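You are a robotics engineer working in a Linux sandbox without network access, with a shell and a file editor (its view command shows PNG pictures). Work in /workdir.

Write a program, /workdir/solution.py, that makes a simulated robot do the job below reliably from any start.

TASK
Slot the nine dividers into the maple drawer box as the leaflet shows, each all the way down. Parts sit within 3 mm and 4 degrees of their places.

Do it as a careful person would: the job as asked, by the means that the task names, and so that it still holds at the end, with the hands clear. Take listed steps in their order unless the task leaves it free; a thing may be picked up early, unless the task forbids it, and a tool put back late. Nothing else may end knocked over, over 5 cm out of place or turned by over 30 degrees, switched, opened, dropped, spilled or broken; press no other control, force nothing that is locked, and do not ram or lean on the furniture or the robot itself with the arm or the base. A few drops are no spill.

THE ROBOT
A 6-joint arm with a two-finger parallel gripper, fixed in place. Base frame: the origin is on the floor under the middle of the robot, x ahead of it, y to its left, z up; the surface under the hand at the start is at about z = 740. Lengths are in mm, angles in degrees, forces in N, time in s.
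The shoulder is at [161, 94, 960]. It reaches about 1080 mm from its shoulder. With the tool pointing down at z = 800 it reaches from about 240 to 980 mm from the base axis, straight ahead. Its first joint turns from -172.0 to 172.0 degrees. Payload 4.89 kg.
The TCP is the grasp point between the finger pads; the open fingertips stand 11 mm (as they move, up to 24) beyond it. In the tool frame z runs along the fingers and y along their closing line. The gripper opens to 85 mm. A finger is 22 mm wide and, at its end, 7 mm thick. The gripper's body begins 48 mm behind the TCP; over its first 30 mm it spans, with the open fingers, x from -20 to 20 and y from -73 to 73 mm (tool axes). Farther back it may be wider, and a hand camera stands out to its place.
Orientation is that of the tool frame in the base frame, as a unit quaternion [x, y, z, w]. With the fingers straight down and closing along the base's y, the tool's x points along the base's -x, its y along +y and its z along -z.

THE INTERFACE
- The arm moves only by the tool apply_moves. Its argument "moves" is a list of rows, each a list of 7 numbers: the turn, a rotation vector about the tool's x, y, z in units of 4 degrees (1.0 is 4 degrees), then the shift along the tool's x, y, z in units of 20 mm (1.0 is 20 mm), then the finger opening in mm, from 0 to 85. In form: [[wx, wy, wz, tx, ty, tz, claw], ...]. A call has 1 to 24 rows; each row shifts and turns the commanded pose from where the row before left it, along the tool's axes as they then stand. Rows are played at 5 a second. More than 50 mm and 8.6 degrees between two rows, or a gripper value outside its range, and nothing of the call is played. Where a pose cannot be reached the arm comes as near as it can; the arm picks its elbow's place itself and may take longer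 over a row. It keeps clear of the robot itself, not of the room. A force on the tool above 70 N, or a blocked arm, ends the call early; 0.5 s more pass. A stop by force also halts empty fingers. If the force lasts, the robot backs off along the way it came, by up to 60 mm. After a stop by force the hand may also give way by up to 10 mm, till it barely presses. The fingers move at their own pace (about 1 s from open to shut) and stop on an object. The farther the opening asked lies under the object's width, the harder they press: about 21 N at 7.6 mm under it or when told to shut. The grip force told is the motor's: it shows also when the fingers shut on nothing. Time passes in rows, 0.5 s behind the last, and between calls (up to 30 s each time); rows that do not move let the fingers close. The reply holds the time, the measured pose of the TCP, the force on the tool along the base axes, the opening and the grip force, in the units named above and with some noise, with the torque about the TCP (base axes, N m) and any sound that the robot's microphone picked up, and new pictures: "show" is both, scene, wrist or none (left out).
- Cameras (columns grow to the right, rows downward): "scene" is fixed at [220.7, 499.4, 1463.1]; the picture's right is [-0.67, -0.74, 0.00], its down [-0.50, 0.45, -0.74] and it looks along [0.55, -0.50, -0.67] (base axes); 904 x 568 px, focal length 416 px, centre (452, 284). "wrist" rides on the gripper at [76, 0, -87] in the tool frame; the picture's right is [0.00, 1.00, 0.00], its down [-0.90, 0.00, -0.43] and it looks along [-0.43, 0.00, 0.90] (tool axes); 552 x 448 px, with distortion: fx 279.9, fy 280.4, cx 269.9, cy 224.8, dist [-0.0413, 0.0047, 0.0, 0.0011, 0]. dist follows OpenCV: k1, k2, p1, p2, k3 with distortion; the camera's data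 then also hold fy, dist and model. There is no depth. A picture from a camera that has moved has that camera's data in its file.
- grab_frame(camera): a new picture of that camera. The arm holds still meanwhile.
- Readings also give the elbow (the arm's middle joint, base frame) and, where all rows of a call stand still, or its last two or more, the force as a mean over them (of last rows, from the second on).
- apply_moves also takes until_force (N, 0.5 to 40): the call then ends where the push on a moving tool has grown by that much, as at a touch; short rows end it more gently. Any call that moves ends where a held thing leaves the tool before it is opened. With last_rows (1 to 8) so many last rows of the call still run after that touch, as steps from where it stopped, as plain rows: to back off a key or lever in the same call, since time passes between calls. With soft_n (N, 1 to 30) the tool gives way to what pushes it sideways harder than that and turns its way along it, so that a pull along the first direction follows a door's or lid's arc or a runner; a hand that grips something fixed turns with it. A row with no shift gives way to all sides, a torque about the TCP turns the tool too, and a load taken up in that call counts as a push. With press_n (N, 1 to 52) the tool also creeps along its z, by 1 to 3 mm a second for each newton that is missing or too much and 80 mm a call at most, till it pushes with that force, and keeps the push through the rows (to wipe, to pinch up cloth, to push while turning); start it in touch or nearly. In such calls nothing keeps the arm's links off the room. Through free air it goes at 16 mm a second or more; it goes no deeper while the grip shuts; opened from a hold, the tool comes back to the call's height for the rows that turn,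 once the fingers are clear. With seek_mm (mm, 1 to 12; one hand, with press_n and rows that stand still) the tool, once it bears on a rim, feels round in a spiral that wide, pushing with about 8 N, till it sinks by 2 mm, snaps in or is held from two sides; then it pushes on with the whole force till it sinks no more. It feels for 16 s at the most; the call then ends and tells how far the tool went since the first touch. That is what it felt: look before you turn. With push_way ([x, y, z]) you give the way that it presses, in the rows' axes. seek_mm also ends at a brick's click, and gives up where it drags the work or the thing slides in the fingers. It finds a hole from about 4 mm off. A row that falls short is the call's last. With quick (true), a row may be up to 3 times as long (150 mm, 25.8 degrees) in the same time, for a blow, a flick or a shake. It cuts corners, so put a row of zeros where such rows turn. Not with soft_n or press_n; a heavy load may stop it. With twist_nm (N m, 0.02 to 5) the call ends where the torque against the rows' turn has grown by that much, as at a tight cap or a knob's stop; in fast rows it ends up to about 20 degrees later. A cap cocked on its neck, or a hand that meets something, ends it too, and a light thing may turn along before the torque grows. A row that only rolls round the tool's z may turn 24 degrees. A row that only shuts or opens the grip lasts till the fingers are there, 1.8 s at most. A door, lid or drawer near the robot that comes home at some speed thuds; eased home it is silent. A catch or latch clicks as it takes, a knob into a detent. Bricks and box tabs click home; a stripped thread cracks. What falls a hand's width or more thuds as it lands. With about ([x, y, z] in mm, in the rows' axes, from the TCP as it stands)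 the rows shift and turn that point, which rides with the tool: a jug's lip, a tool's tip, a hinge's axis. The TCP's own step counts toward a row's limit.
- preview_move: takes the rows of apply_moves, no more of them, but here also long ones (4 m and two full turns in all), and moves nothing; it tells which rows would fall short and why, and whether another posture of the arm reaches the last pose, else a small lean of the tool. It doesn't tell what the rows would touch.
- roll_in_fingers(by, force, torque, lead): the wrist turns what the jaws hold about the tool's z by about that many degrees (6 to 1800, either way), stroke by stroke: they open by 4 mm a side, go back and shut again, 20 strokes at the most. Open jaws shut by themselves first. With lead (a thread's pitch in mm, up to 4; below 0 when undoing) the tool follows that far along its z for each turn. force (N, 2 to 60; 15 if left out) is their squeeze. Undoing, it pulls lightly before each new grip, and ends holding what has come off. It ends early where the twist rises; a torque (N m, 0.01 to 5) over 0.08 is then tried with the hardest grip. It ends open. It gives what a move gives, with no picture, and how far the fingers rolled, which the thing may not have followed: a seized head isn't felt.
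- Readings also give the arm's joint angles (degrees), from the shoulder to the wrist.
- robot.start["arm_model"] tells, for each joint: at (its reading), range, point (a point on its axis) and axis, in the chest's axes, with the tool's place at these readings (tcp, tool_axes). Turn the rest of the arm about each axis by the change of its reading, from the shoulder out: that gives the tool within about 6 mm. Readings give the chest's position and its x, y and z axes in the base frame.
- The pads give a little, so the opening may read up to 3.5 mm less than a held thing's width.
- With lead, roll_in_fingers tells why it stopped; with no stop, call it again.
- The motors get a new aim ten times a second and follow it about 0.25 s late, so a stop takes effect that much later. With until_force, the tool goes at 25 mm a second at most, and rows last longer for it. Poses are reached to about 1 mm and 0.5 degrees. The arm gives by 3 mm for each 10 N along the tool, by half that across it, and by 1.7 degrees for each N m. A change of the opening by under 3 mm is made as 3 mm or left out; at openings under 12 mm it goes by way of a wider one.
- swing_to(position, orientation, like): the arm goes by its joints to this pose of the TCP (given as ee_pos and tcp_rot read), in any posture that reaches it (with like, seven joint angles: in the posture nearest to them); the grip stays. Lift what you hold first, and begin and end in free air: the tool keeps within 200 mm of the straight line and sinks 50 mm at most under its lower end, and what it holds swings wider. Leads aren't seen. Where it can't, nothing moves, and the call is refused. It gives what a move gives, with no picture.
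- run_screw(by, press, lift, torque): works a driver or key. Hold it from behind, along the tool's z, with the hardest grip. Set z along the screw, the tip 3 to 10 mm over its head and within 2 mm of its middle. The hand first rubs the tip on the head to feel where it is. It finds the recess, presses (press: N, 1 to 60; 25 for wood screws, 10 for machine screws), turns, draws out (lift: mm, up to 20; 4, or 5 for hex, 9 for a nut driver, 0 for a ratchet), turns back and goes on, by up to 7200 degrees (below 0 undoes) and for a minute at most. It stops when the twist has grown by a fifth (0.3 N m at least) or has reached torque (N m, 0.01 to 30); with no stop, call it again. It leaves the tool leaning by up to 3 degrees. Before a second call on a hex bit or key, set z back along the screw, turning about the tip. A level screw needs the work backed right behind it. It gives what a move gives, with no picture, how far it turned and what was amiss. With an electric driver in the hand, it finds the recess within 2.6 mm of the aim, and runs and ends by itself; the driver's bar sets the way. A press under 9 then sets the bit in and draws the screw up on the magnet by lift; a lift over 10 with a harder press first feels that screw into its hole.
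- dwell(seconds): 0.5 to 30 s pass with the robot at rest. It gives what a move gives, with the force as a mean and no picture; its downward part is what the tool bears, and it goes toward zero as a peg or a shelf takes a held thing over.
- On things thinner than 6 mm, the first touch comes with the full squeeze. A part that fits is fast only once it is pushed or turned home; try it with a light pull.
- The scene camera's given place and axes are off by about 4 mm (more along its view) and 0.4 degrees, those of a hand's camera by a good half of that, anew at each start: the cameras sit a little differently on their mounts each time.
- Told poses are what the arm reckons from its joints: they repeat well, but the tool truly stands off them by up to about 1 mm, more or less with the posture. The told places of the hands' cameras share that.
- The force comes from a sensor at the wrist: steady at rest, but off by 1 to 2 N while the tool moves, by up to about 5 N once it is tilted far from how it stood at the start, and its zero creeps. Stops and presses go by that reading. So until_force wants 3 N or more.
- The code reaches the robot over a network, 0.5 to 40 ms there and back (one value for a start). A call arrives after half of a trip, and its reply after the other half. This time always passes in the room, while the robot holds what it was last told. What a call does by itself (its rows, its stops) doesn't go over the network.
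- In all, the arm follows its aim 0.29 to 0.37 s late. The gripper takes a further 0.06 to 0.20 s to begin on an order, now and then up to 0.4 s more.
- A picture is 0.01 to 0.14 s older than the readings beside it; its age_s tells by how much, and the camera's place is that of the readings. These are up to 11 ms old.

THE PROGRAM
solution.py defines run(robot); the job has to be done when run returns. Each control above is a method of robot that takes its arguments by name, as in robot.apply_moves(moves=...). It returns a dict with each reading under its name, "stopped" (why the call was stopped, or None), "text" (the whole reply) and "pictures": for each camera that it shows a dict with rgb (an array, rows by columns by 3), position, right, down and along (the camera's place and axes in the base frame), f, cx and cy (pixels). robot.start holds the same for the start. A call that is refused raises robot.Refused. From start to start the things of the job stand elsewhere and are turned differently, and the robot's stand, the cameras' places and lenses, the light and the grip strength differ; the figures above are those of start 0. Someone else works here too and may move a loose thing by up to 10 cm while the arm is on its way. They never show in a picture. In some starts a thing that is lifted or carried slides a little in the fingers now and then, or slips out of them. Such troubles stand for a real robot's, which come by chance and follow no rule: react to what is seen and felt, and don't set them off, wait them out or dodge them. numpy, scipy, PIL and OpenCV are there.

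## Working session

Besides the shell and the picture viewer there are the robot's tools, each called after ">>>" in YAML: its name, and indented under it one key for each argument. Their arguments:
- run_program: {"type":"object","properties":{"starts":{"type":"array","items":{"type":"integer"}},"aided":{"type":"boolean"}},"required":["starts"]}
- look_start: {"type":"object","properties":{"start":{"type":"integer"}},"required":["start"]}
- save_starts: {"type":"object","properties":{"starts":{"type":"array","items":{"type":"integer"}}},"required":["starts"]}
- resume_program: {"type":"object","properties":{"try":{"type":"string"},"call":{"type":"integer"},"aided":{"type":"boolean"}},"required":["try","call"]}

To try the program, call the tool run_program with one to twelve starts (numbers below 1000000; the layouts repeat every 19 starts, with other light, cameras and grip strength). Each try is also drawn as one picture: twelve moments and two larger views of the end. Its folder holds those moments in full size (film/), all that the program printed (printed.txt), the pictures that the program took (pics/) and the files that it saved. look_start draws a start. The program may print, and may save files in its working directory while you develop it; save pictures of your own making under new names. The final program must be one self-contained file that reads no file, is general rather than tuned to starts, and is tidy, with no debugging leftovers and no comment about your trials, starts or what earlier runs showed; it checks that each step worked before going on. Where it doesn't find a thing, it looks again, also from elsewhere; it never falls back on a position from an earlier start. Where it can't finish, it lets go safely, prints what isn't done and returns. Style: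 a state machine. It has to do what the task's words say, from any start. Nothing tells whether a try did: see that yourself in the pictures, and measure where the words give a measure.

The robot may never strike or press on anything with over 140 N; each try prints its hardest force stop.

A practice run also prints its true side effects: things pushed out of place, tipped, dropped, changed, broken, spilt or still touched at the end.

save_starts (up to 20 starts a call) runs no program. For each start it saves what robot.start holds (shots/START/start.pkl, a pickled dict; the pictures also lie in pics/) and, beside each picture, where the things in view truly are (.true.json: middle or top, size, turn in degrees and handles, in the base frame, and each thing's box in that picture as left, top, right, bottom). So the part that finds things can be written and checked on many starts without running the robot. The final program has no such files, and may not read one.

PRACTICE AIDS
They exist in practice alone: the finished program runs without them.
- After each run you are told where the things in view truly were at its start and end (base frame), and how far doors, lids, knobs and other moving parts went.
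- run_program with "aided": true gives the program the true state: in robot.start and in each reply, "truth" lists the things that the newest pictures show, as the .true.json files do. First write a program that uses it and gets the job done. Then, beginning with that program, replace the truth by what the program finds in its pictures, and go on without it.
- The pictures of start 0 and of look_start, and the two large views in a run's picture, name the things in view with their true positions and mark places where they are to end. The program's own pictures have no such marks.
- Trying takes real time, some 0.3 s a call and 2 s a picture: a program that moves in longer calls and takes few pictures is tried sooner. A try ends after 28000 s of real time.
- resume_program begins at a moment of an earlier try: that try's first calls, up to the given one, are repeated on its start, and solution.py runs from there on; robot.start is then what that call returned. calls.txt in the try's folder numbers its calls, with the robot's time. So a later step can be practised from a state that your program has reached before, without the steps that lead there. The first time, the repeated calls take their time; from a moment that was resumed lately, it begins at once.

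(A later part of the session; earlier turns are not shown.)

View /workdir/v/sc0.png

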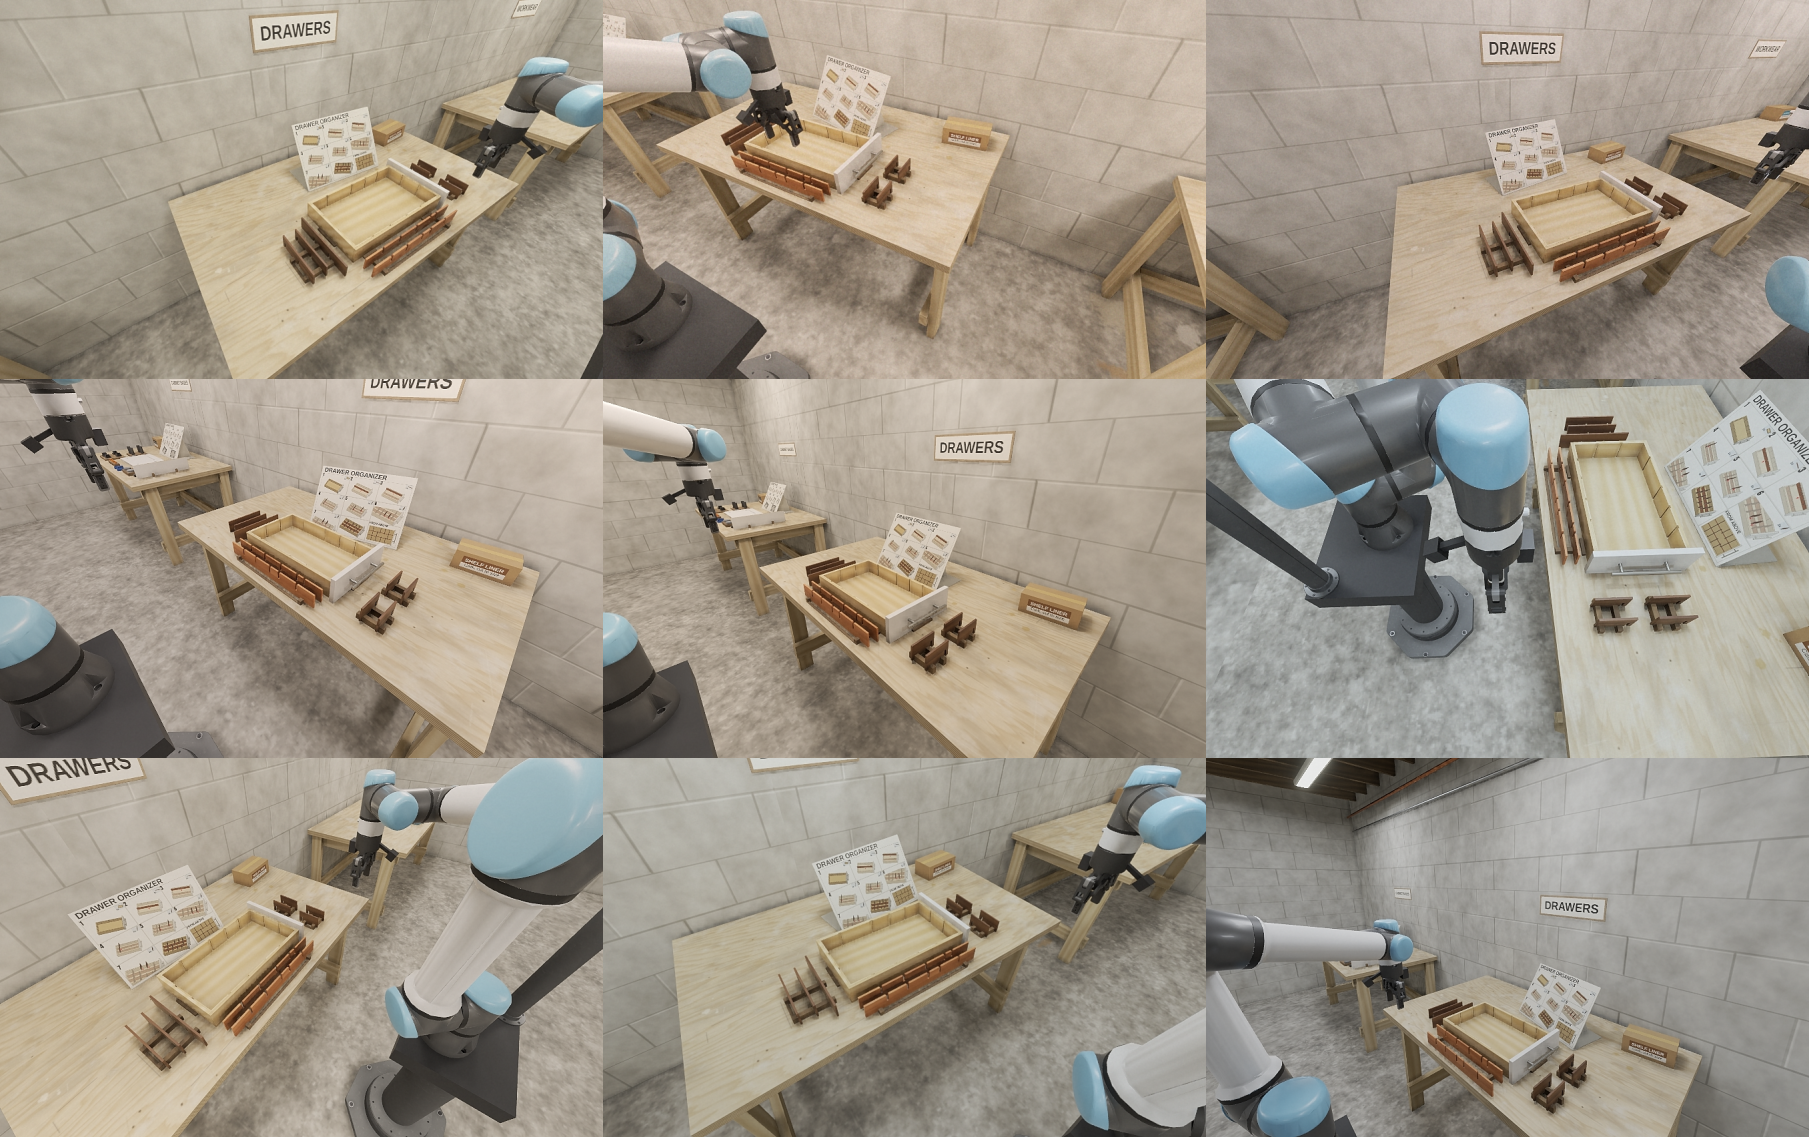

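View /workdir/v/wr.png

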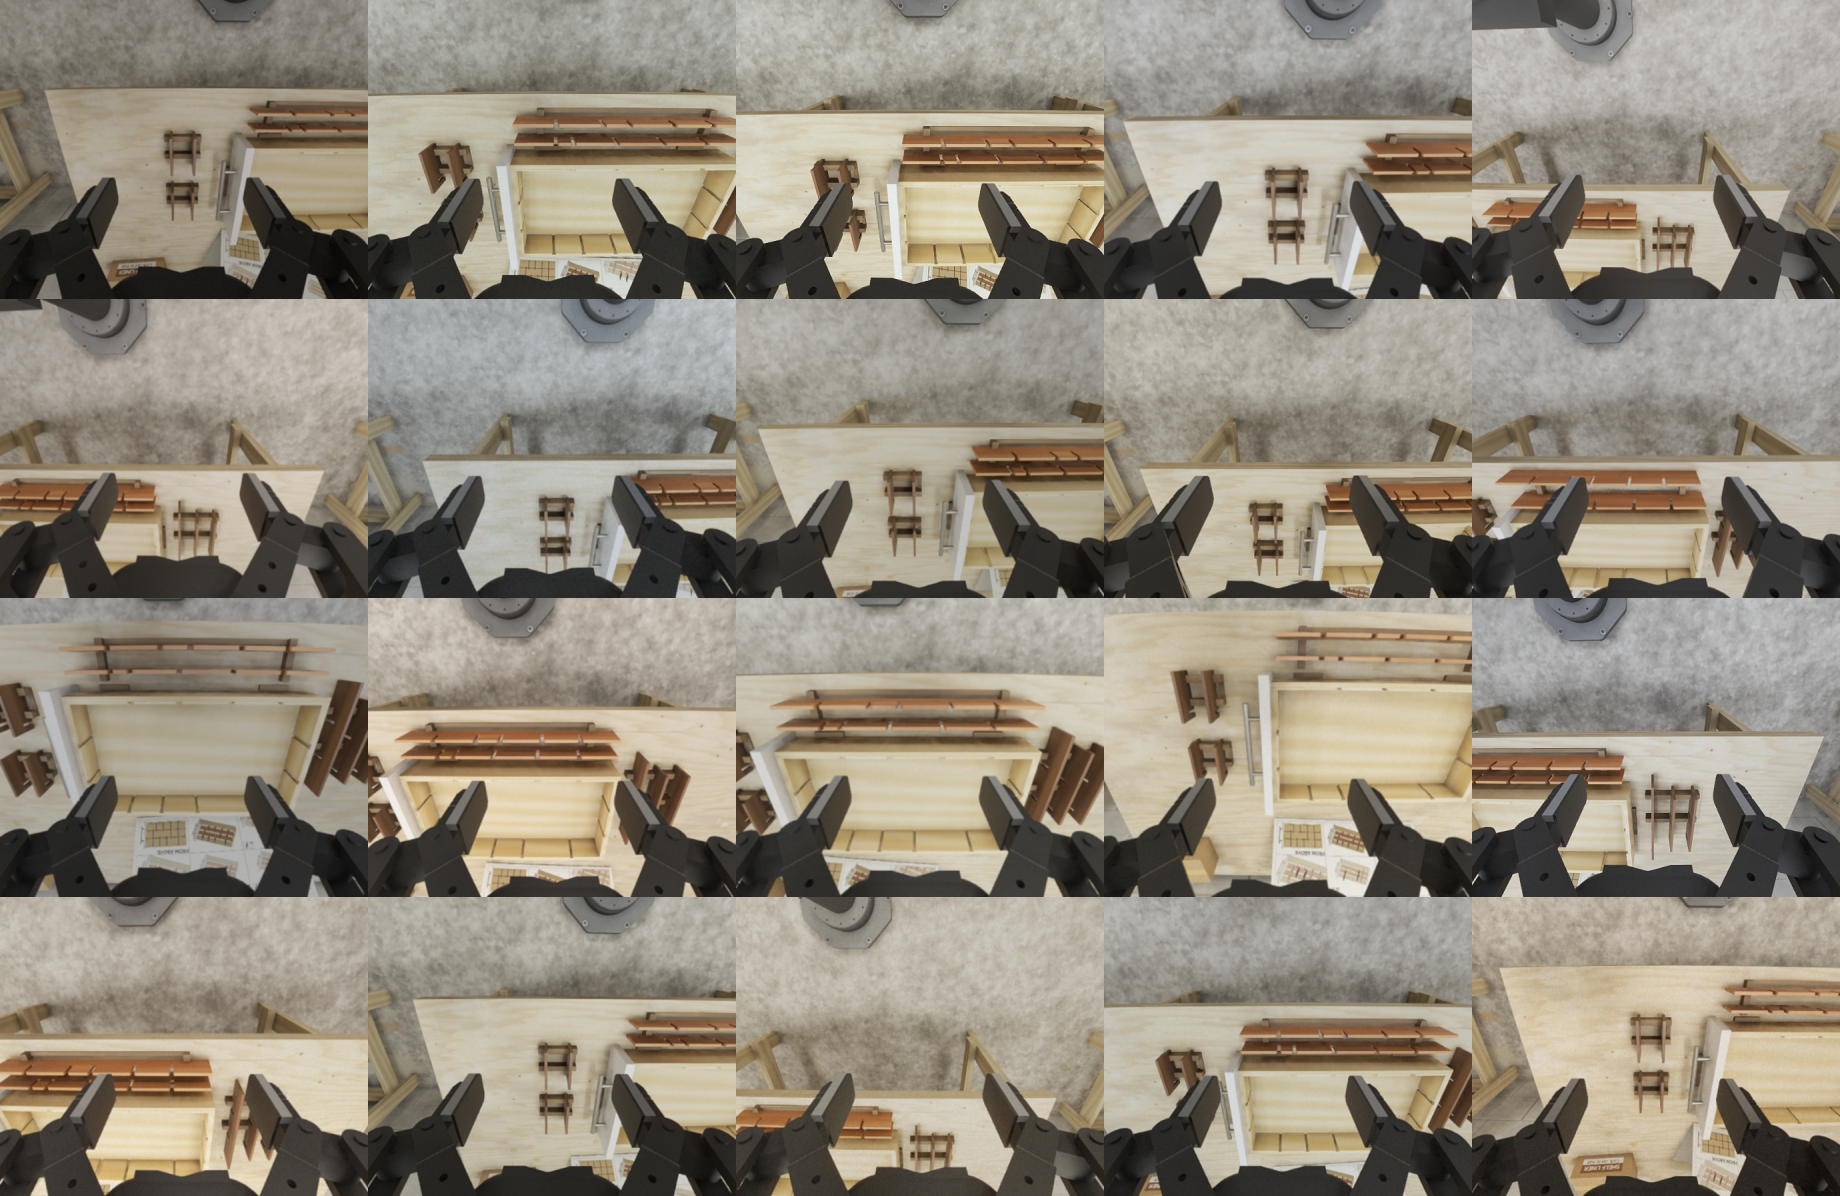

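```bash
cd /workdir; python3 -c "
import pickle,json,numpy as np
from scipy.spatial.transform import Rotation as Ro
np.set_printoptions(precision=3,suppress=True)
for s in range(20):
    d=pickle.load(open(f'shots/{s}/start.pkl','rb'))
    R=Ro.from_quat(d['tcp_rot']).as_matrix(); p=np.array(d['ee_pos'])
    w=d['pictures']['wrist']
    print(s,R.T@(w['position']-p),R.T@w['right'],R.T@w['along'],w['f'],w['fy'],w['cx'],w['cy'],w['dist'])
"
cat > solution.py <<'EOF'
import numpy as np, pickle
from scipy.spatial.transform import Rotation as Ro
def run(robot):
    st={'r':robot.start}
    log=[]
    def pose():
        r=st['r']; return np.array(r['ee_pos']),Ro.from_quat(r['tcp_rot'])
    def goto(p,R,g=85,show=None):
        p0,R0=pose()
        rv=(R0.inv()*R).as_rotvec(degrees=True)
        n=int(max(1,np.ceil(np.linalg.norm(p-p0)/45),np.ceil(np.linalg.norm(rv)/8)))
        rows=[];Rc=R0
        for i in range(n):
            t=Rc.inv().apply((p-p0)/n)
            rows.append([*(rv/n/4),*(t/20),g])
            Rc=Rc*Ro.from_rotvec(rv/n,degrees=True)
        rows+=[[0,0,0,0,0,0,g]]*2
        for i in range(0,len(rows),24):
            st['r']=robot.apply_moves(moves=[[float(v) for v in r] for r in rows[i:i+24]])
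        print('goto',p,st['r']['ee_pos'],st['r']['tcp_rot'],st['r']['joint angles'],st['r']['stopped'])
    def snap():
        r=robot.grab_frame(camera='wrist'); log.append({k:v for k,v in r.items()}); return r
    D=Ro.from_quat([0,1,0,0])
    def T(yaw,pitch=0): return Ro.from_euler('z',yaw,degrees=True)*D*Ro.from_euler('y',pitch,degrees=True)
    A=np.array
    goto(A([730,110,1080.]),T(0)); r=snap(); print(r['text']); print(r.keys())
    goto(A([730,110,1000.]),T(0,25)); snap()
    goto(A([830,110,980.]),T(0,-50)); snap()
    goto(A([870,110,960.]),T(0,-60)); snap()
    goto(A([890,50,900.]),T(0,-50)); snap()
    goto(A([890,170,900.]),T(0,-50)); snap()
    goto(A([730,110,1000.]),T(0)); snap()
    goto(A([560,110,950.]),T(0,-30)); snap()
    goto(A([560,110,950.]),T(0,0)); snap()
    goto(A([700,400,950.]),T(0)); snap()
    goto(A([700,450,900.]),T(90)); snap()
    goto(A([700,250,900.]),T(90)); snap()
    goto(A([700,100,900.]),T(90)); snap()
    goto(A([700,-100,950.]),T(90)); snap()
    goto(A([700,-250,900.]),T(90)); snap()
    goto(A([700,-270,900.]),T(0)); snap()
    pickle.dump(log,open('log.pkl','wb'))
EOF
```

```text
0 [ 75.701   0.449 -87.2  ] [-0.     1.    -0.001] [-0.429  0.001  0.903] 279.9 280.4 269.9 224.8 [-0.041  0.005  0.     0.001  0.   ]
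1 [ 75.5  -0.1 -87.1] [-0.  1. -0.] [-0.43   0.     0.903] 279.9 280.4 269.9 224.8 [-0.041  0.005  0.     0.001  0.   ]
2 [ 75.874  -0.4   -87.148] [-0.     1.     0.001] [-0.431 -0.001  0.902] 279.9 280.4 269.9 224.8 [-0.041  0.005  0.     0.001  0.   ]
3 [ 75.598   0.702 -87.3  ] [-0.002  1.     0.003] [-0.43  -0.003  0.903] 279.9 280.4 269.9 224.8 [-0.041  0.005  0.     0.001  0.   ]
4 [ 75.601  -0.275 -87.101] [ 0.  1. -0.] [-0.429  0.     0.903] 279.9 280.4 269.9 224.8 [-0.041  0.005  0.     0.001  0.   ]
5 [ 76.1     0.152 -87.1  ] [-0.002  1.     0.001] [-0.431 -0.002  0.902] 279.9 280.4 269.9 224.8 [-0.041  0.005  0.     0.001  0.   ]
6 [ 75.3   0.  -87. ] [0. 1. 0.] [-0.431  0.     0.902] 279.9 280.4 269.9 224.8 [-0.041  0.005  0.     0.001  0.   ]
7 [ 75.8   0.1 -87.1] [ 0.     1.    -0.001] [-0.431  0.001  0.902] 279.9 280.4 269.9 224.8 [-0.041  0.005  0.     0.001  0.   ]
8 [ 75.773  -0.625 -86.948] [ 0.001  1.    -0.001] [-0.432  0.002  0.902] 279.9 280.4 269.9 224.8 [-0.041  0.005  0.     0.001  0.   ]
9 [ 76.074  -0.1   -87.048] [0.001 1.    0.001] [-0.431 -0.001  0.903] 279.9 280.4 269.9 224.8 [-0.041  0.005  0.     0.001  0.   ]
10 [ 75.699  -0.351 -87.3  ] [0.001 1.    0.001] [-0.43  -0.     0.903] 279.9 280.4 269.9 224.8 [-0.041  0.005  0.     0.001  0.   ]
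11 [ 75.8   0.2 -87.5] [ 0.001  1.    -0.   ] [-0.43   0.001  0.903] 279.9 280.4 269.9 224.8 [-0.041  0.005  0.     0.001  0.   ]
12 [ 75.8  -0.4 -86.8] [-0.     1.     0.001] [-0.43  -0.001  0.903] 279.9 280.4 269.9 224.8 [-0.041  0.005  0.     0.001  0.   ]
13 [ 75.1  -0.1 -87.3] [0.001 1.    0.001] [-0.43  -0.001  0.903] 279.9 280.4 269.9 224.8 [-0.041  0.005  0.     0.001  0.   ]
14 [ 75.301   0.249 -87.2  ] [0.002 1.    0.001] [-0.43  -0.     0.903] 279.9 280.4 269.9 224.8 [-0.041  0.005  0.     0.001  0.   ]
15 [ 75.776  -0.474 -87.15 ] [-0.001  1.     0.001] [-0.43  -0.002  0.903] 279.9 280.4 269.9 224.8 [-0.041  0.005  0.     0.001  0.   ]
16 [ 75.6  -0.1 -87.5] [-0.001  1.     0.002] [-0.429 -0.003  0.903] 279.9 280.4 269.9 224.8 [-0.041  0.005  0.     0.001  0.   ]
17 [ 76.099  -0.479 -87.2  ] [-0.     1.    -0.001] [-0.429  0.001  0.903] 279.9 280.4 269.9 224.8 [-0.041  0.005  0.     0.001  0.   ]
18 [ 75.374   0.2   -87.149] [-0.001  1.     0.001] [-0.431 -0.001  0.902] 279.9 280.4 269.9 224.8 [-0.041  0.005  0.     0.001  0.   ]
19 [ 76.    0.3 -87.2] [-0.001  1.    -0.001] [-0.43   0.     0.903] 279.9 280.4 269.9 224.8 [-0.041  0.005  0.     0.001  0.   ]
```

>>> run_program:
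  starts: [0]
  aided: true

```text
start 0: the program ran to its end; ended at 38 s after 32 calls; force stops 0; side effects: none; picture: runs/004_start0/film.png
truly, at the start (base frame, mm): long divider middle [562.0, 110.0, 773.0], turned -90.0 degrees; long divider middle [526.0, 110.0, 773.0], turned 90.0 degrees; full cross divider middle [700.0, 400.0, 773.0], turned 0.0 degrees; medium cross divider middle [700.0, 450.0, 773.0], turned 0.0 degrees; medium cross divider middle [700.0, 500.0, 773.0], turned 0.0 degrees; short cross divider middle [630.0, -245.0, 773.0], turned 0.0 degrees; short cross divider middle [630.0, -300.0, 773.0], turned 0.0 degrees; short cross divider middle [780.0, -245.0, 773.0], turned 0.0 degrees; short cross divider middle [780.0, -300.0, 773.0], turned 0.0 degrees
truly, at the end (base frame, mm): long divider middle [562.0, 110.0, 773.0], turned -90.0 degrees; long divider middle [526.0, 110.0, 773.0], turned 90.0 degrees; full cross divider middle [700.0, 400.0, 773.0], turned 0.0 degrees; medium cross divider middle [700.0, 450.0, 773.0], turned 0.0 degrees; medium cross divider middle [700.0, 500.0, 773.0], turned 0.0 degrees; short cross divider middle [630.0, -245.0, 773.0], turned 0.0 degrees; short cross divider middle [630.0, -300.0, 773.0], turned 0.0 degrees; short cross divider middle [780.0, -245.0, 773.0], turned 0.0 degrees; short cross divider middle [780.0, -300.0, 773.0], turned 0.0 degrees; maple drawer box middle [735.0, 82.0, 789.0], turned -90.0 degrees
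goto [ 730.  110. 1080.] [729.4, 110.5, 1079.8] [0.001, 1.0, 0.0, -0.001] [-2.0, 24.2, 0.0, 69.6, 93.7, 90.0, -2.0] None
taken
dict_keys(['stopped', 'text', 'taken', 'truth', 'pictures'])
goto [ 730.  110. 1000.] [729.9, 109.8, 1000.2] [0.001, 0.976, 0.0, -0.217] [-1.8, 42.4, 0.0, 49.4, 66.6, 90.8, -1.5] None
goto [830. 110. 980.] [830.1, 110.1, 980.3] [-0.003, 0.906, 0.003, 0.423] [-2.5, 31.8, 0.0, 100.2, 182.0, 87.6, -1.8] None
goto [870. 110. 960.] [870.7, 110.0, 960.0] [0.0, 0.865, -0.001, 0.502] [-2.2, 41.1, 0.0, 96.1, 197.4, 88.1, -1.2] None
goto [890.  50. 900.] [889.3, 50.2, 899.9] [0.0, 0.907, -0.001, 0.422] [-7.5, 44.4, 0.0, 92.0, 186.1, 84.4, -4.8] None
goto [890. 170. 900.] [890.6, 170.3, 900.1] [0.0, 0.907, -0.001, 0.422] [3.3, 46.5, 0.0, 87.6, 183.9, 92.6, 2.1] None
goto [ 730.  110. 1000.] [729.4, 109.1, 1000.3] [0.001, 1.0, 0.002, 0.003] [-2.2, 25.8, 0.0, 79.1, 105.2, 89.8, -2.1] None
goto [560. 110. 950.] [559.5, 110.3, 950.4] [0.0, 0.967, 0.001, 0.255] [-3.7, 0.6, 0.0, 133.7, 163.8, 88.0, -3.2] None
goto [560. 110. 950.] [560.4, 109.5, 949.9] [0.0, 1.0, -0.001, 0.0] [-2.8, 6.9, 0.0, 112.0, 119.0, 90.1, -2.7] None
goto [700. 400. 950.] [699.9, 400.9, 950.8] [0.0, 1.0, -0.001, 0.001] [21.9, 38.4, 0.0, 66.4, 104.8, 90.2, 21.9] None
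goto [700. 450. 900.] [700.4, 449.5, 899.9] [0.707, -0.707, 0.001, 0.001] [25.2, 44.6, 0.0, 63.4, 107.9, 90.1, -64.8] None
goto [700. 250. 900.] [700.2, 250.0, 899.7] [0.708, -0.706, 0.001, -0.001] [10.1, 32.0, 0.0, 85.2, 117.3, 90.0, -80.0] None
goto [700. 100. 900.] [698.9, 100.1, 899.0] [0.708, -0.706, 0.001, -0.001] [-3.1, 27.1, 0.0, 93.1, 120.3, 90.0, -93.1] None
goto [ 700. -100.  950.] [699.0, -100.2, 949.5] [-0.705, 0.71, 0.004, 0.0] [-20.9, 24.2, 0.0, 89.1, 113.0, 89.8, -110.6] None
goto [ 700. -250.  900.] [701.2, -250.1, 900.1] [0.708, -0.707, 0.001, 0.001] [-32.5, 32.0, 0.0, 85.0, 117.1, 90.0, -122.6] None
goto [ 700. -270.  900.] [699.6, -269.8, 900.2] [-0.002, 1.0, -0.001, -0.001] [-34.0, 32.8, 0.0, 83.6, 116.4, 90.1, -34.2] None
```

```bash
cd /workdir; ls -R runs/004_start0 | head -70; cat runs/004_start0/calls.txt | head -5; python3 -c "
import cv2,numpy as np,glob
f=sorted(glob.glob('runs/004_start0/pics/*wrist.png'));print(f)
ims=[cv2.imread(x) for x in f][-16:]
cv2.imwrite('v/a.png',np.vstack([np.hstack(ims[i*3:i*3+3]) for i in range(2)]))
cv2.imwrite('v/b.png',np.vstack([np.hstack(ims[7+i*3:7+i*3+3]) for i in range(3)]))
"
```

```text
runs/004_start0:
calls.txt
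film
film.png
log.pkl
pics
printed.txt
solution.py

runs/004_start0/film:
00_0s.png
01_5s.png
02_5s.png
03_11s.png
04_18s.png
05_18s.png
06_26s.png
07_26s.png
08_32s.png
09_38s.png
10_38s.png
11_38s.png

runs/004_start0/pics:
000_scene.json
000_scene.png
000_wrist.json
000_wrist.png
002_wrist.json
002_wrist.png
005_wrist.json
005_wrist.png
007_wrist.json
007_wrist.png
009_wrist.json
009_wrist.png
012_wrist.json
012_wrist.png
014_wrist.json
014_wrist.png
016_wrist.json
016_wrist.png
019_wrist.json
019_wrist.png
021_wrist.json
021_wrist.png
023_wrist.json
023_wrist.png
026_wrist.json
026_wrist.png
028_wrist.json
028_wrist.png
030_wrist.json
030_wrist.png
033_wrist.json
033_wrist.png
035_wrist.json
035_wrist.png
038_wrist.json
038_wrist.png
1 3.3 s apply_moves
2 3.3 s grab_frame
3 5.2 s apply_moves
4 5.3 s grab_frame
5 8.4 s apply_moves
['runs/004_start0/pics/000_wrist.png', 'runs/004_start0/pics/002_wrist.png', 'runs/004_start0/pics/005_wrist.png', 'runs/004_start0/pics/007_wrist.png', 'runs/004_start0/pics/009_wrist.png', 'runs/004_start0/pics/012_wrist.png', 'runs/004_start0/pics/014_wrist.png', 'runs/004_start0/pics/016_wrist.png', 'runs/004_start0/pics/019_wrist.png', 'runs/004_start0/pics/021_wrist.png', 'runs/004_start0/pics/023_wrist.png', 'runs/004_start0/pics/026_wrist.png', 'runs/004_start0/pics/028_wrist.png', 'runs/004_start0/pics/030_wrist.png', 'runs/004_start0/pics/033_wrist.png', 'runs/004_start0/pics/035_wrist.png', 'runs/004_start0/pics/038_wrist.png']
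```

View /workdir/v/a.png

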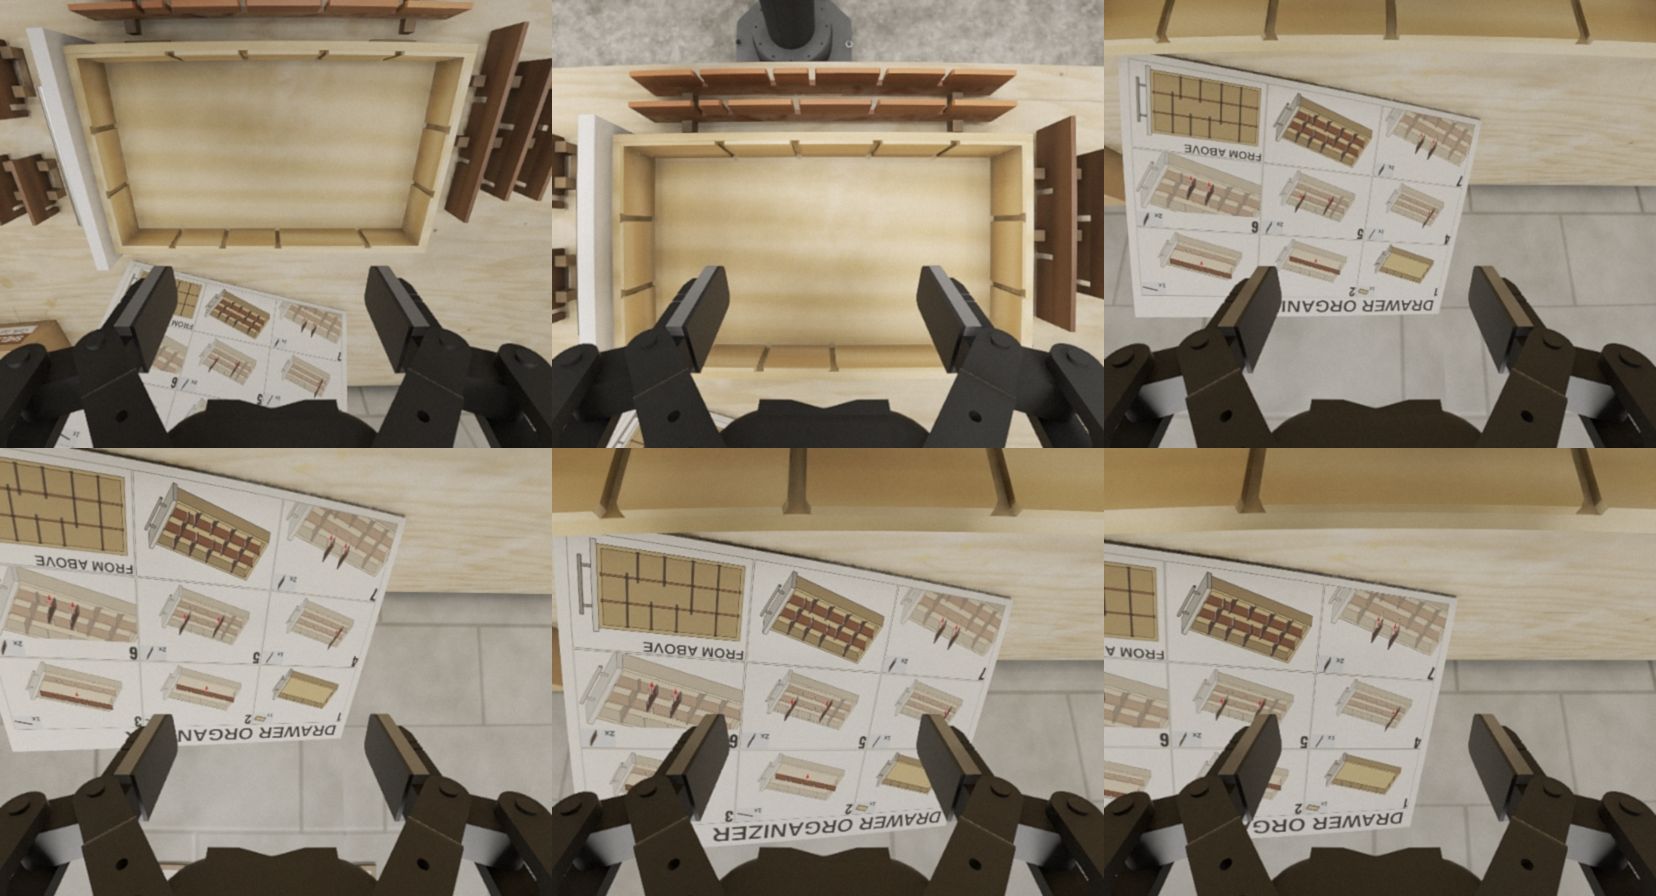

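View /workdir/v/b.png

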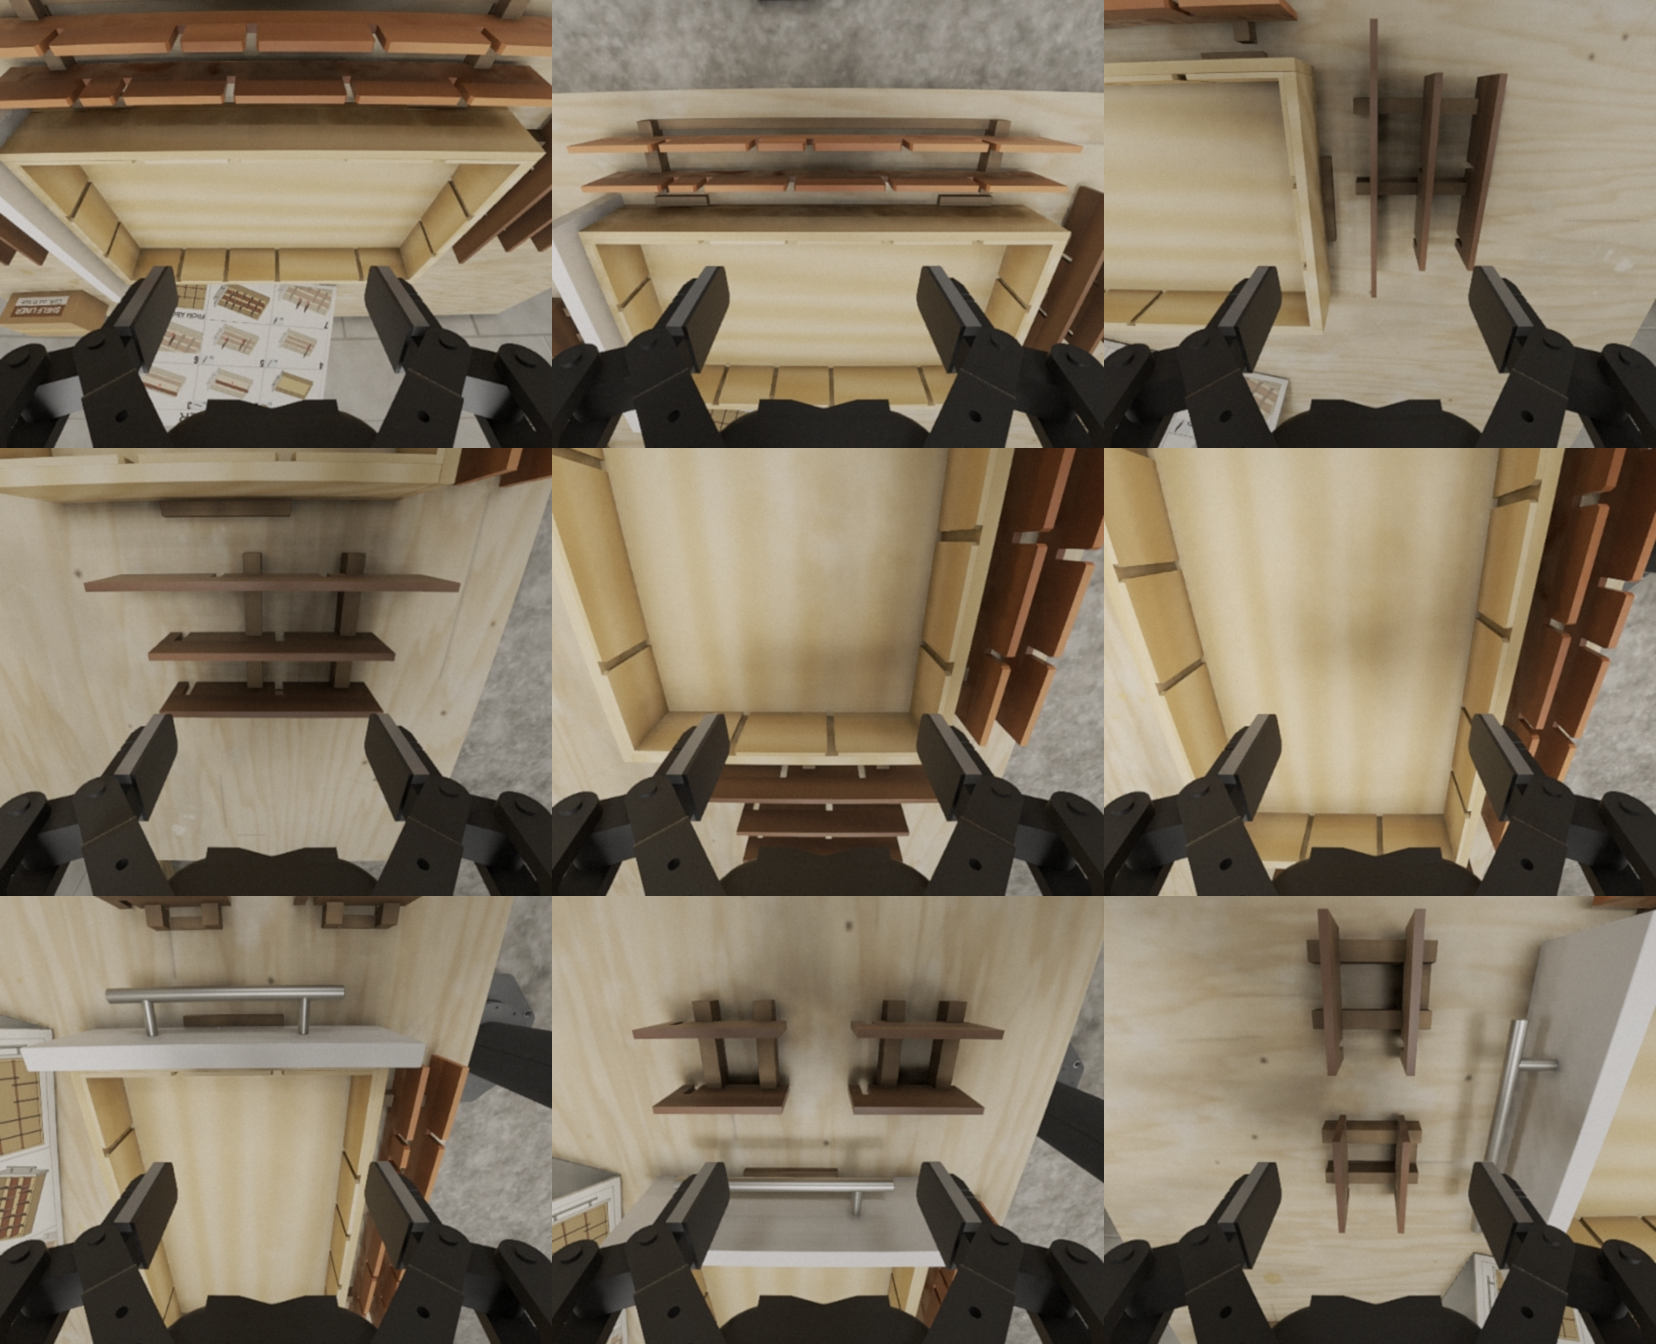

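```bash
cd /workdir; python3 -c "
import cv2,numpy as np
K=np.array([[279.9,0,269.9],[0,280.4,224.8],[0,0,1]]);D=np.array([-0.0413,0.0047,0,0.0011,0])
im=cv2.imread('runs/004_start0/pics/012_wrist.png')
im2=cv2.imread('runs/004_start0/pics/009_wrist.png')
a=cv2.resize(im[70:410,0:470],None,fx=3,fy=3,interpolation=cv2.INTER_CUBIC)[::-1,::-1]
b=cv2.resize(im2[0:320,0:420],None,fx=3,fy=3,interpolation=cv2.INTER_CUBIC)[::-1,::-1]
cv2.imwrite('v/a.png',a);cv2.imwrite('v/b.png',b[:520])
"
```

```text
(no output)
```

View /workdir/v/a.png

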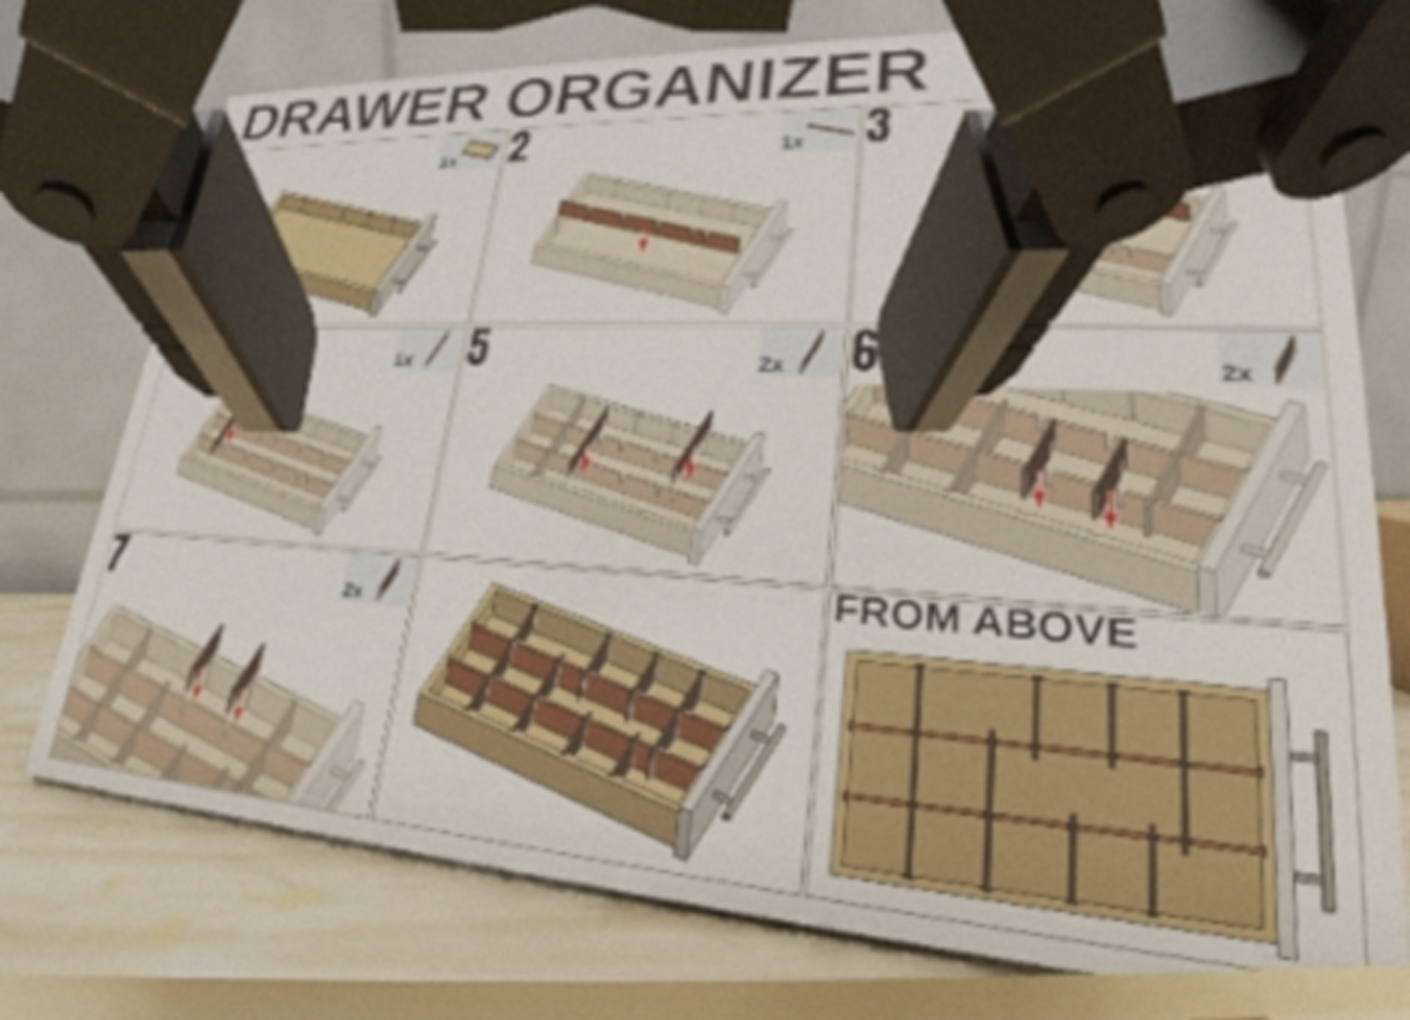

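View /workdir/v/b.png

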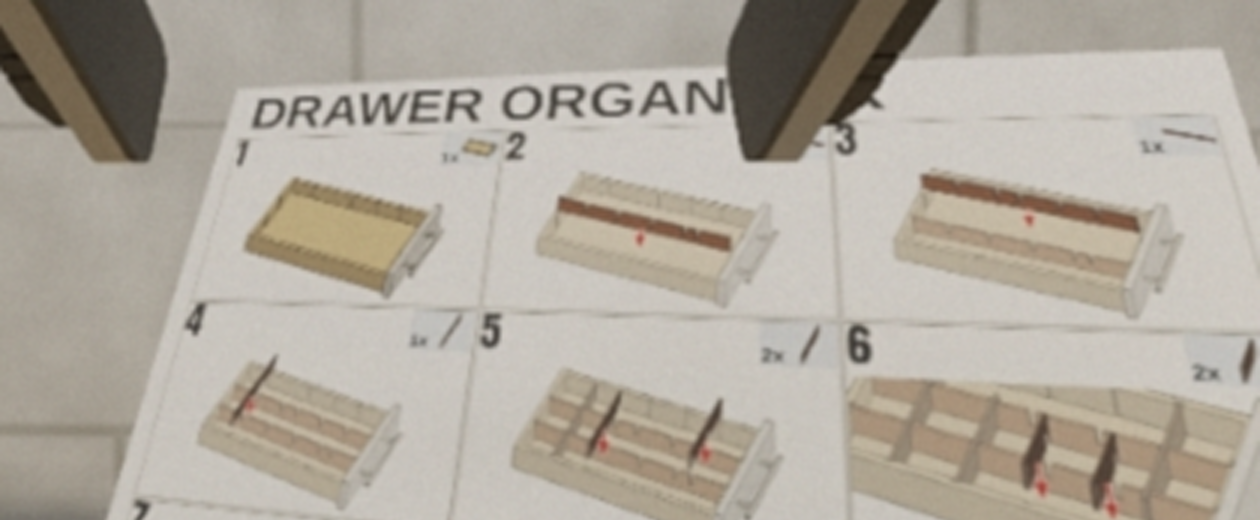

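```bash
cd /workdir; mkdir -p dev; cat > dev/u.py <<'EOF'
import cv2,numpy as np,pickle,json,glob
from scipy.spatial.transform import Rotation as Ro
np.set_printoptions(precision=2,suppress=True,linewidth=160)
def load(path):
    c=json.load(open(path.replace('.png','.json'))); c['rgb']=cv2.imread(path)[:,:,::-1].copy(); return c
def proj(c,P):
    R=np.array([c['right'],c['down'],c['along']]); q=(np.asarray(P,float)-c['position'])@R.T
    x=q[...,0]/q[...,2]; y=q[...,1]/q[...,2]
    if 'dist' in c:
        k1,k2,p1,p2,k3=c['dist']; r=x*x+y*y; s=1+k1*r+k2*r*r
        x,y=x*s+2*p1*x*y+p2*(r+2*x*x), y*s+p1*(r+2*y*y)+2*p2*x*y
    return np.stack([c['f']*x+c['cx'],c.get('fy',c['f'])*y+c['cy']],-1)
def rect(c,o,u,v,ur,vr,s,grid=10,lab=50):
    U,V=np.meshgrid(np.arange(ur[0],ur[1],1/s),np.arange(vr[0],vr[1],1/s))
    P=np.array(o)+U[...,None]*np.array(u)+V[...,None]*np.array(v)
    m=proj(c,P).astype(np.float32)
    im=cv2.remap(c['rgb'][:,:,::-1].copy(),m[...,0],m[...,1],cv2.INTER_CUBIC)
    if grid:
        for a in range(int(np.ceil(ur[0]/grid))*grid,int(ur[1]),grid):
            x=int(round((a-ur[0])*s)); cv2.line(im,(x,0),(x,10 if a%lab else 18),(255,0,0),1)
            if a%lab==0: cv2.putText(im,str(a),(x+2,28),0,.4,(255,0,0),1)
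        for a in range(int(np.ceil(vr[0]/grid))*grid,int(vr[1]),grid):
            y=int(round((a-vr[0])*s)); cv2.line(im,(0,y),(10 if a%lab else 18,y),(255,0,0),1)
            if a%lab==0: cv2.putText(im,str(a),(20,y+4),0,.4,(255,0,0),1)
    return im
EOF
cat > solution.py <<'EOF'
import numpy as np, pickle
from scipy.spatial.transform import Rotation as Ro
def run(robot):
    st={'r':robot.start}
    log=[]
    def pose():
        r=st['r']; return np.array(r['ee_pos']),Ro.from_quat(r['tcp_rot'])
    def goto(p,R,g=85,show=None,**kw):
        p0,R0=pose()
        rv=(R0.inv()*R).as_rotvec(degrees=True)
        n=int(max(1,np.ceil(np.linalg.norm(p-p0)/45),np.ceil(np.linalg.norm(rv)/8)))
        rows=[];Rc=R0
        for i in range(n):
            t=Rc.inv().apply((p-p0)/n)
            rows.append([*(rv/n/4),*(t/20),g])
            Rc=Rc*Ro.from_rotvec(rv/n,degrees=True)
        if not kw: rows+=[[0,0,0,0,0,0,g]]*2
        for i in range(0,len(rows),24):
            st['r']=robot.apply_moves(moves=[[float(v) for v in r] for r in rows[i:i+24]],**kw)
        print('goto',p,st['r']['ee_pos'],st['r']['tcp_rot'],st['r']['ft_force'],st['r']['grip_width'],st['r']['stopped'])
    def snap():
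        r=robot.grab_frame(camera='wrist'); log.append({**st['r'],'pictures':r['pictures']}); return r
    D=Ro.from_quat([0,1,0,0])
    def T(yaw,pitch=0): return Ro.from_euler('z',yaw,degrees=True)*D*Ro.from_euler('y',pitch,degrees=True)
    A=np.array
    goto(A([735,110,1000.]),T(0)); snap()
    print(st['r']['text'])
    for yaw,pts in [(0,[(735,110,1080),(660,0,880),(660,220,880),(840,0,860),(840,220,860),(580,0,860),(580,220,860)]),
                    (90,[(735,110,1000),(735,330,860),(735,-90,890),(700,430,860),(700,-260,880)]),
                    (180,[(735,110,1080),(800,0,880),(800,220,880),(640,0,860),(640,220,860)]),
                    (90,[(735,110,1000)]),(0,[(735,110,1000)]),
                    (-90,[(735,110,1000),(735,-100,880),(735,300,860)])]:
        for p in pts:
            goto(A(p,float),T(yaw)); snap()
    goto(A([735,110,900.]),T(-90),g=0)
    goto(A([735,110,900.]),T(-90),g=0); snap()
    goto(A([735,110,790.]),T(-90),g=0)
    goto(A([735,110,750.]),T(-90),g=0,until_force=4)
    print(robot.dwell(seconds=1)['text'])
    goto(A([735,110,860.]),T(-90),g=0)
    goto(A([865,110,860.]),T(-90),g=0)
    goto(A([865,110,800.]),T(-90),g=0,until_force=4)
    print(robot.dwell(seconds=1)['text'])
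    goto(A([865,110,860.]),T(-90),g=0)
    goto(A([670,210,860.]),T(0),g=0)
    goto(A([562,140,860.]),T(0),g=0)
    goto(A([562,140,800.]),T(0),g=0,until_force=4)
    print(robot.dwell(seconds=1)['text'])
    goto(A([562,140,860.]),T(0),g=0)
    pickle.dump(log,open('log.pkl','wb'))
EOF
```

```text
(no output)
```

>>> run_program:
  starts: [0]
  aided: true

```text
start 0: the program ran to its end; ended at 88 s after 62 calls; force stops 0; side effects: none; picture: runs/005_start0/film.png
truly, at the start (base frame, mm): long divider middle [562.0, 110.0, 773.0], turned -90.0 degrees; long divider middle [526.0, 110.0, 773.0], turned 90.0 degrees; full cross divider middle [700.0, 400.0, 773.0], turned 0.0 degrees; medium cross divider middle [700.0, 450.0, 773.0], turned 0.0 degrees; medium cross divider middle [700.0, 500.0, 773.0], turned 0.0 degrees; short cross divider middle [630.0, -245.0, 773.0], turned 0.0 degrees; short cross divider middle [630.0, -300.0, 773.0], turned 0.0 degrees; short cross divider middle [780.0, -245.0, 773.0], turned 0.0 degrees; short cross divider middle [780.0, -300.0, 773.0], turned 0.0 degrees
truly, at the end (base frame, mm): long divider middle [562.0, 110.0, 773.0], turned -90.0 degrees; long divider middle [526.0, 110.0, 773.0], turned 90.0 degrees; full cross divider middle [700.0, 400.0, 773.0], turned 0.0 degrees; medium cross divider middle [700.0, 450.0, 773.0], turned 0.0 degrees; medium cross divider middle [700.0, 500.0, 773.0], turned 0.0 degrees; short cross divider middle [630.0, -300.0, 773.0], turned 0.0 degrees; short cross divider middle [780.0, -300.0, 773.0], turned 0.0 degrees; maple drawer box middle [735.0, 82.0, 789.0], turned -90.0 degrees
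, 0.003] [0.7, -0.5, 0.1] 0.0 None
goto [735. 110. 750.] [735.2, 109.7, 775.9] [0.708, 0.706, 0.002, 0.002] [1.2, 0.3, 0.8] 0.0 stopped in row 1: the force on the tool changed by as much as was asked; the commanded pose now lies on the row's line, as far along as the tool got
time_s: 69.2
ee_pos: [735.1, 109.7, 775.9]
tcp_rot: [0.707, 0.707, 0.002, 0.003]
ft_force: [1.1, 0.4, -0.3]
mean force: [1.02, 0.3, 0.16]
moment: [-0.05, 0.17, 0.01]
grip_width: 0.0
grip_force: 13.4
joint angles: [-2.0, 41.0, 0.0, 91.2, 132.6, 90.1, 88.0]
elbow: [339.0, -3.0, 1281.1]
chest position: [0.0, -0.1, 959.9]
chest axes: [[1.0, 0.0, 0.0], [0.0, 1.0, 0.0], [0.0, 0.0, 1.0]]
goto [735. 110. 860.] [735.0, 110.6, 859.8] [0.707, 0.707, -0.002, -0.001] [1.0, 0.2, -0.4] 0.0 None
goto [865. 110. 860.] [865.1, 110.6, 860.3] [0.708, 0.707, 0.001, 0.003] [0.6, -0.1, -0.4] 0.0 None
goto [865. 110. 800.] [865.0, 110.4, 835.9] [0.707, 0.707, 0.0, -0.001] [0.7, 0.1, 0.8] 0.0 stopped in row 2: the force on the tool changed by as much as was asked; the commanded pose now lies on the row's line, as far along as the tool got
time_s: 76.0
ee_pos: [865.0, 110.4, 835.9]
tcp_rot: [0.708, 0.707, 0.001, -0.002]
ft_force: [0.3, 0.1, -0.2]
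mean force: [0.61, 0.21, 0.12]
moment: [-0.02, 0.05, 0.0]
grip_width: 0.0
grip_force: 14.3
joint angles: [-1.7, 52.3, 0.0, 58.8, 111.0, 89.8, 88.3]
elbow: [396.1, -3.0, 1220.0]
chest position: [0.0, -0.1, 959.9]
chest axes: [[1.0, 0.0, 0.0], [0.0, 1.0, 0.0], [0.0, 0.0, 1.0]]
goto [865. 110. 860.] [864.8, 109.5, 859.7] [0.707, 0.707, 0.001, -0.002] [0.8, -0.4, -0.6] 0.0 None
goto [670. 210. 860.] [669.9, 209.2, 859.4] [-0.002, 1.0, -0.001, 0.002] [0.5, -0.2, -0.3] 0.0 None
goto [562. 140. 860.] [562.0, 140.0, 860.4] [0.001, 1.0, -0.001, 0.0] [0.4, -0.1, 0.0] 0.0 None
goto [562. 140. 800.] [562.3, 140.2, 824.7] [0.001, 1.0, -0.001, 0.0] [0.5, -0.8, 1.2] 0.0 stopped in row 2: the force on the tool changed by as much as was asked; the commanded pose now lies on the row's line, as far along as the tool got
time_s: 86.4
ee_pos: [562.4, 140.2, 824.8]
tcp_rot: [0.001, 1.0, -0.001, 0.0]
ft_force: [0.7, -0.8, 0.2]
mean force: [0.37, -0.8, 0.37]
moment: [0.12, 0.1, -0.02]
grip_width: 0.0
grip_force: 13.9
joint angles: [0.8, 19.8, 0.0, 118.6, 138.4, 90.1, 0.9]
elbow: [204.1, 9.1, 1360.0]
chest position: [0.0, -0.1, 959.9]
chest axes: [[1.0, 0.0, 0.0], [0.0, 1.0, 0.0], [0.0, 0.0, 1.0]]
goto [562. 140. 860.] [561.7, 140.9, 860.1] [0.001, 1.0, -0.001, 0.0] [0.7, 0.3, -0.4] 0.0 None
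```

```bash
cd /workdir; cat > dev/r1.py <<'EOF'
import sys; sys.path.insert(0,'dev')
from u import *
L=pickle.load(open('runs/005_start0/log.pkl','rb'))
C=[l['pictures']['wrist'] for l in L]
ims=[cv2.resize(c['rgb'][:,:,::-1],(368,299),interpolation=cv2.INTER_AREA) for c in C]
print(len(ims))
while len(ims)%5: ims.append(ims[0]*0)
cv2.imwrite('v/a.png',np.vstack([np.hstack(ims[i:i+5]) for i in range(0,len(ims),5)]))
cv2.imwrite('v/b.png',rect(C[1],[735,110,812],[0,1,0],[1,0,0],(-300,260),(-170,170),3))
EOF
python3 dev/r1.py
```

```text
24
```

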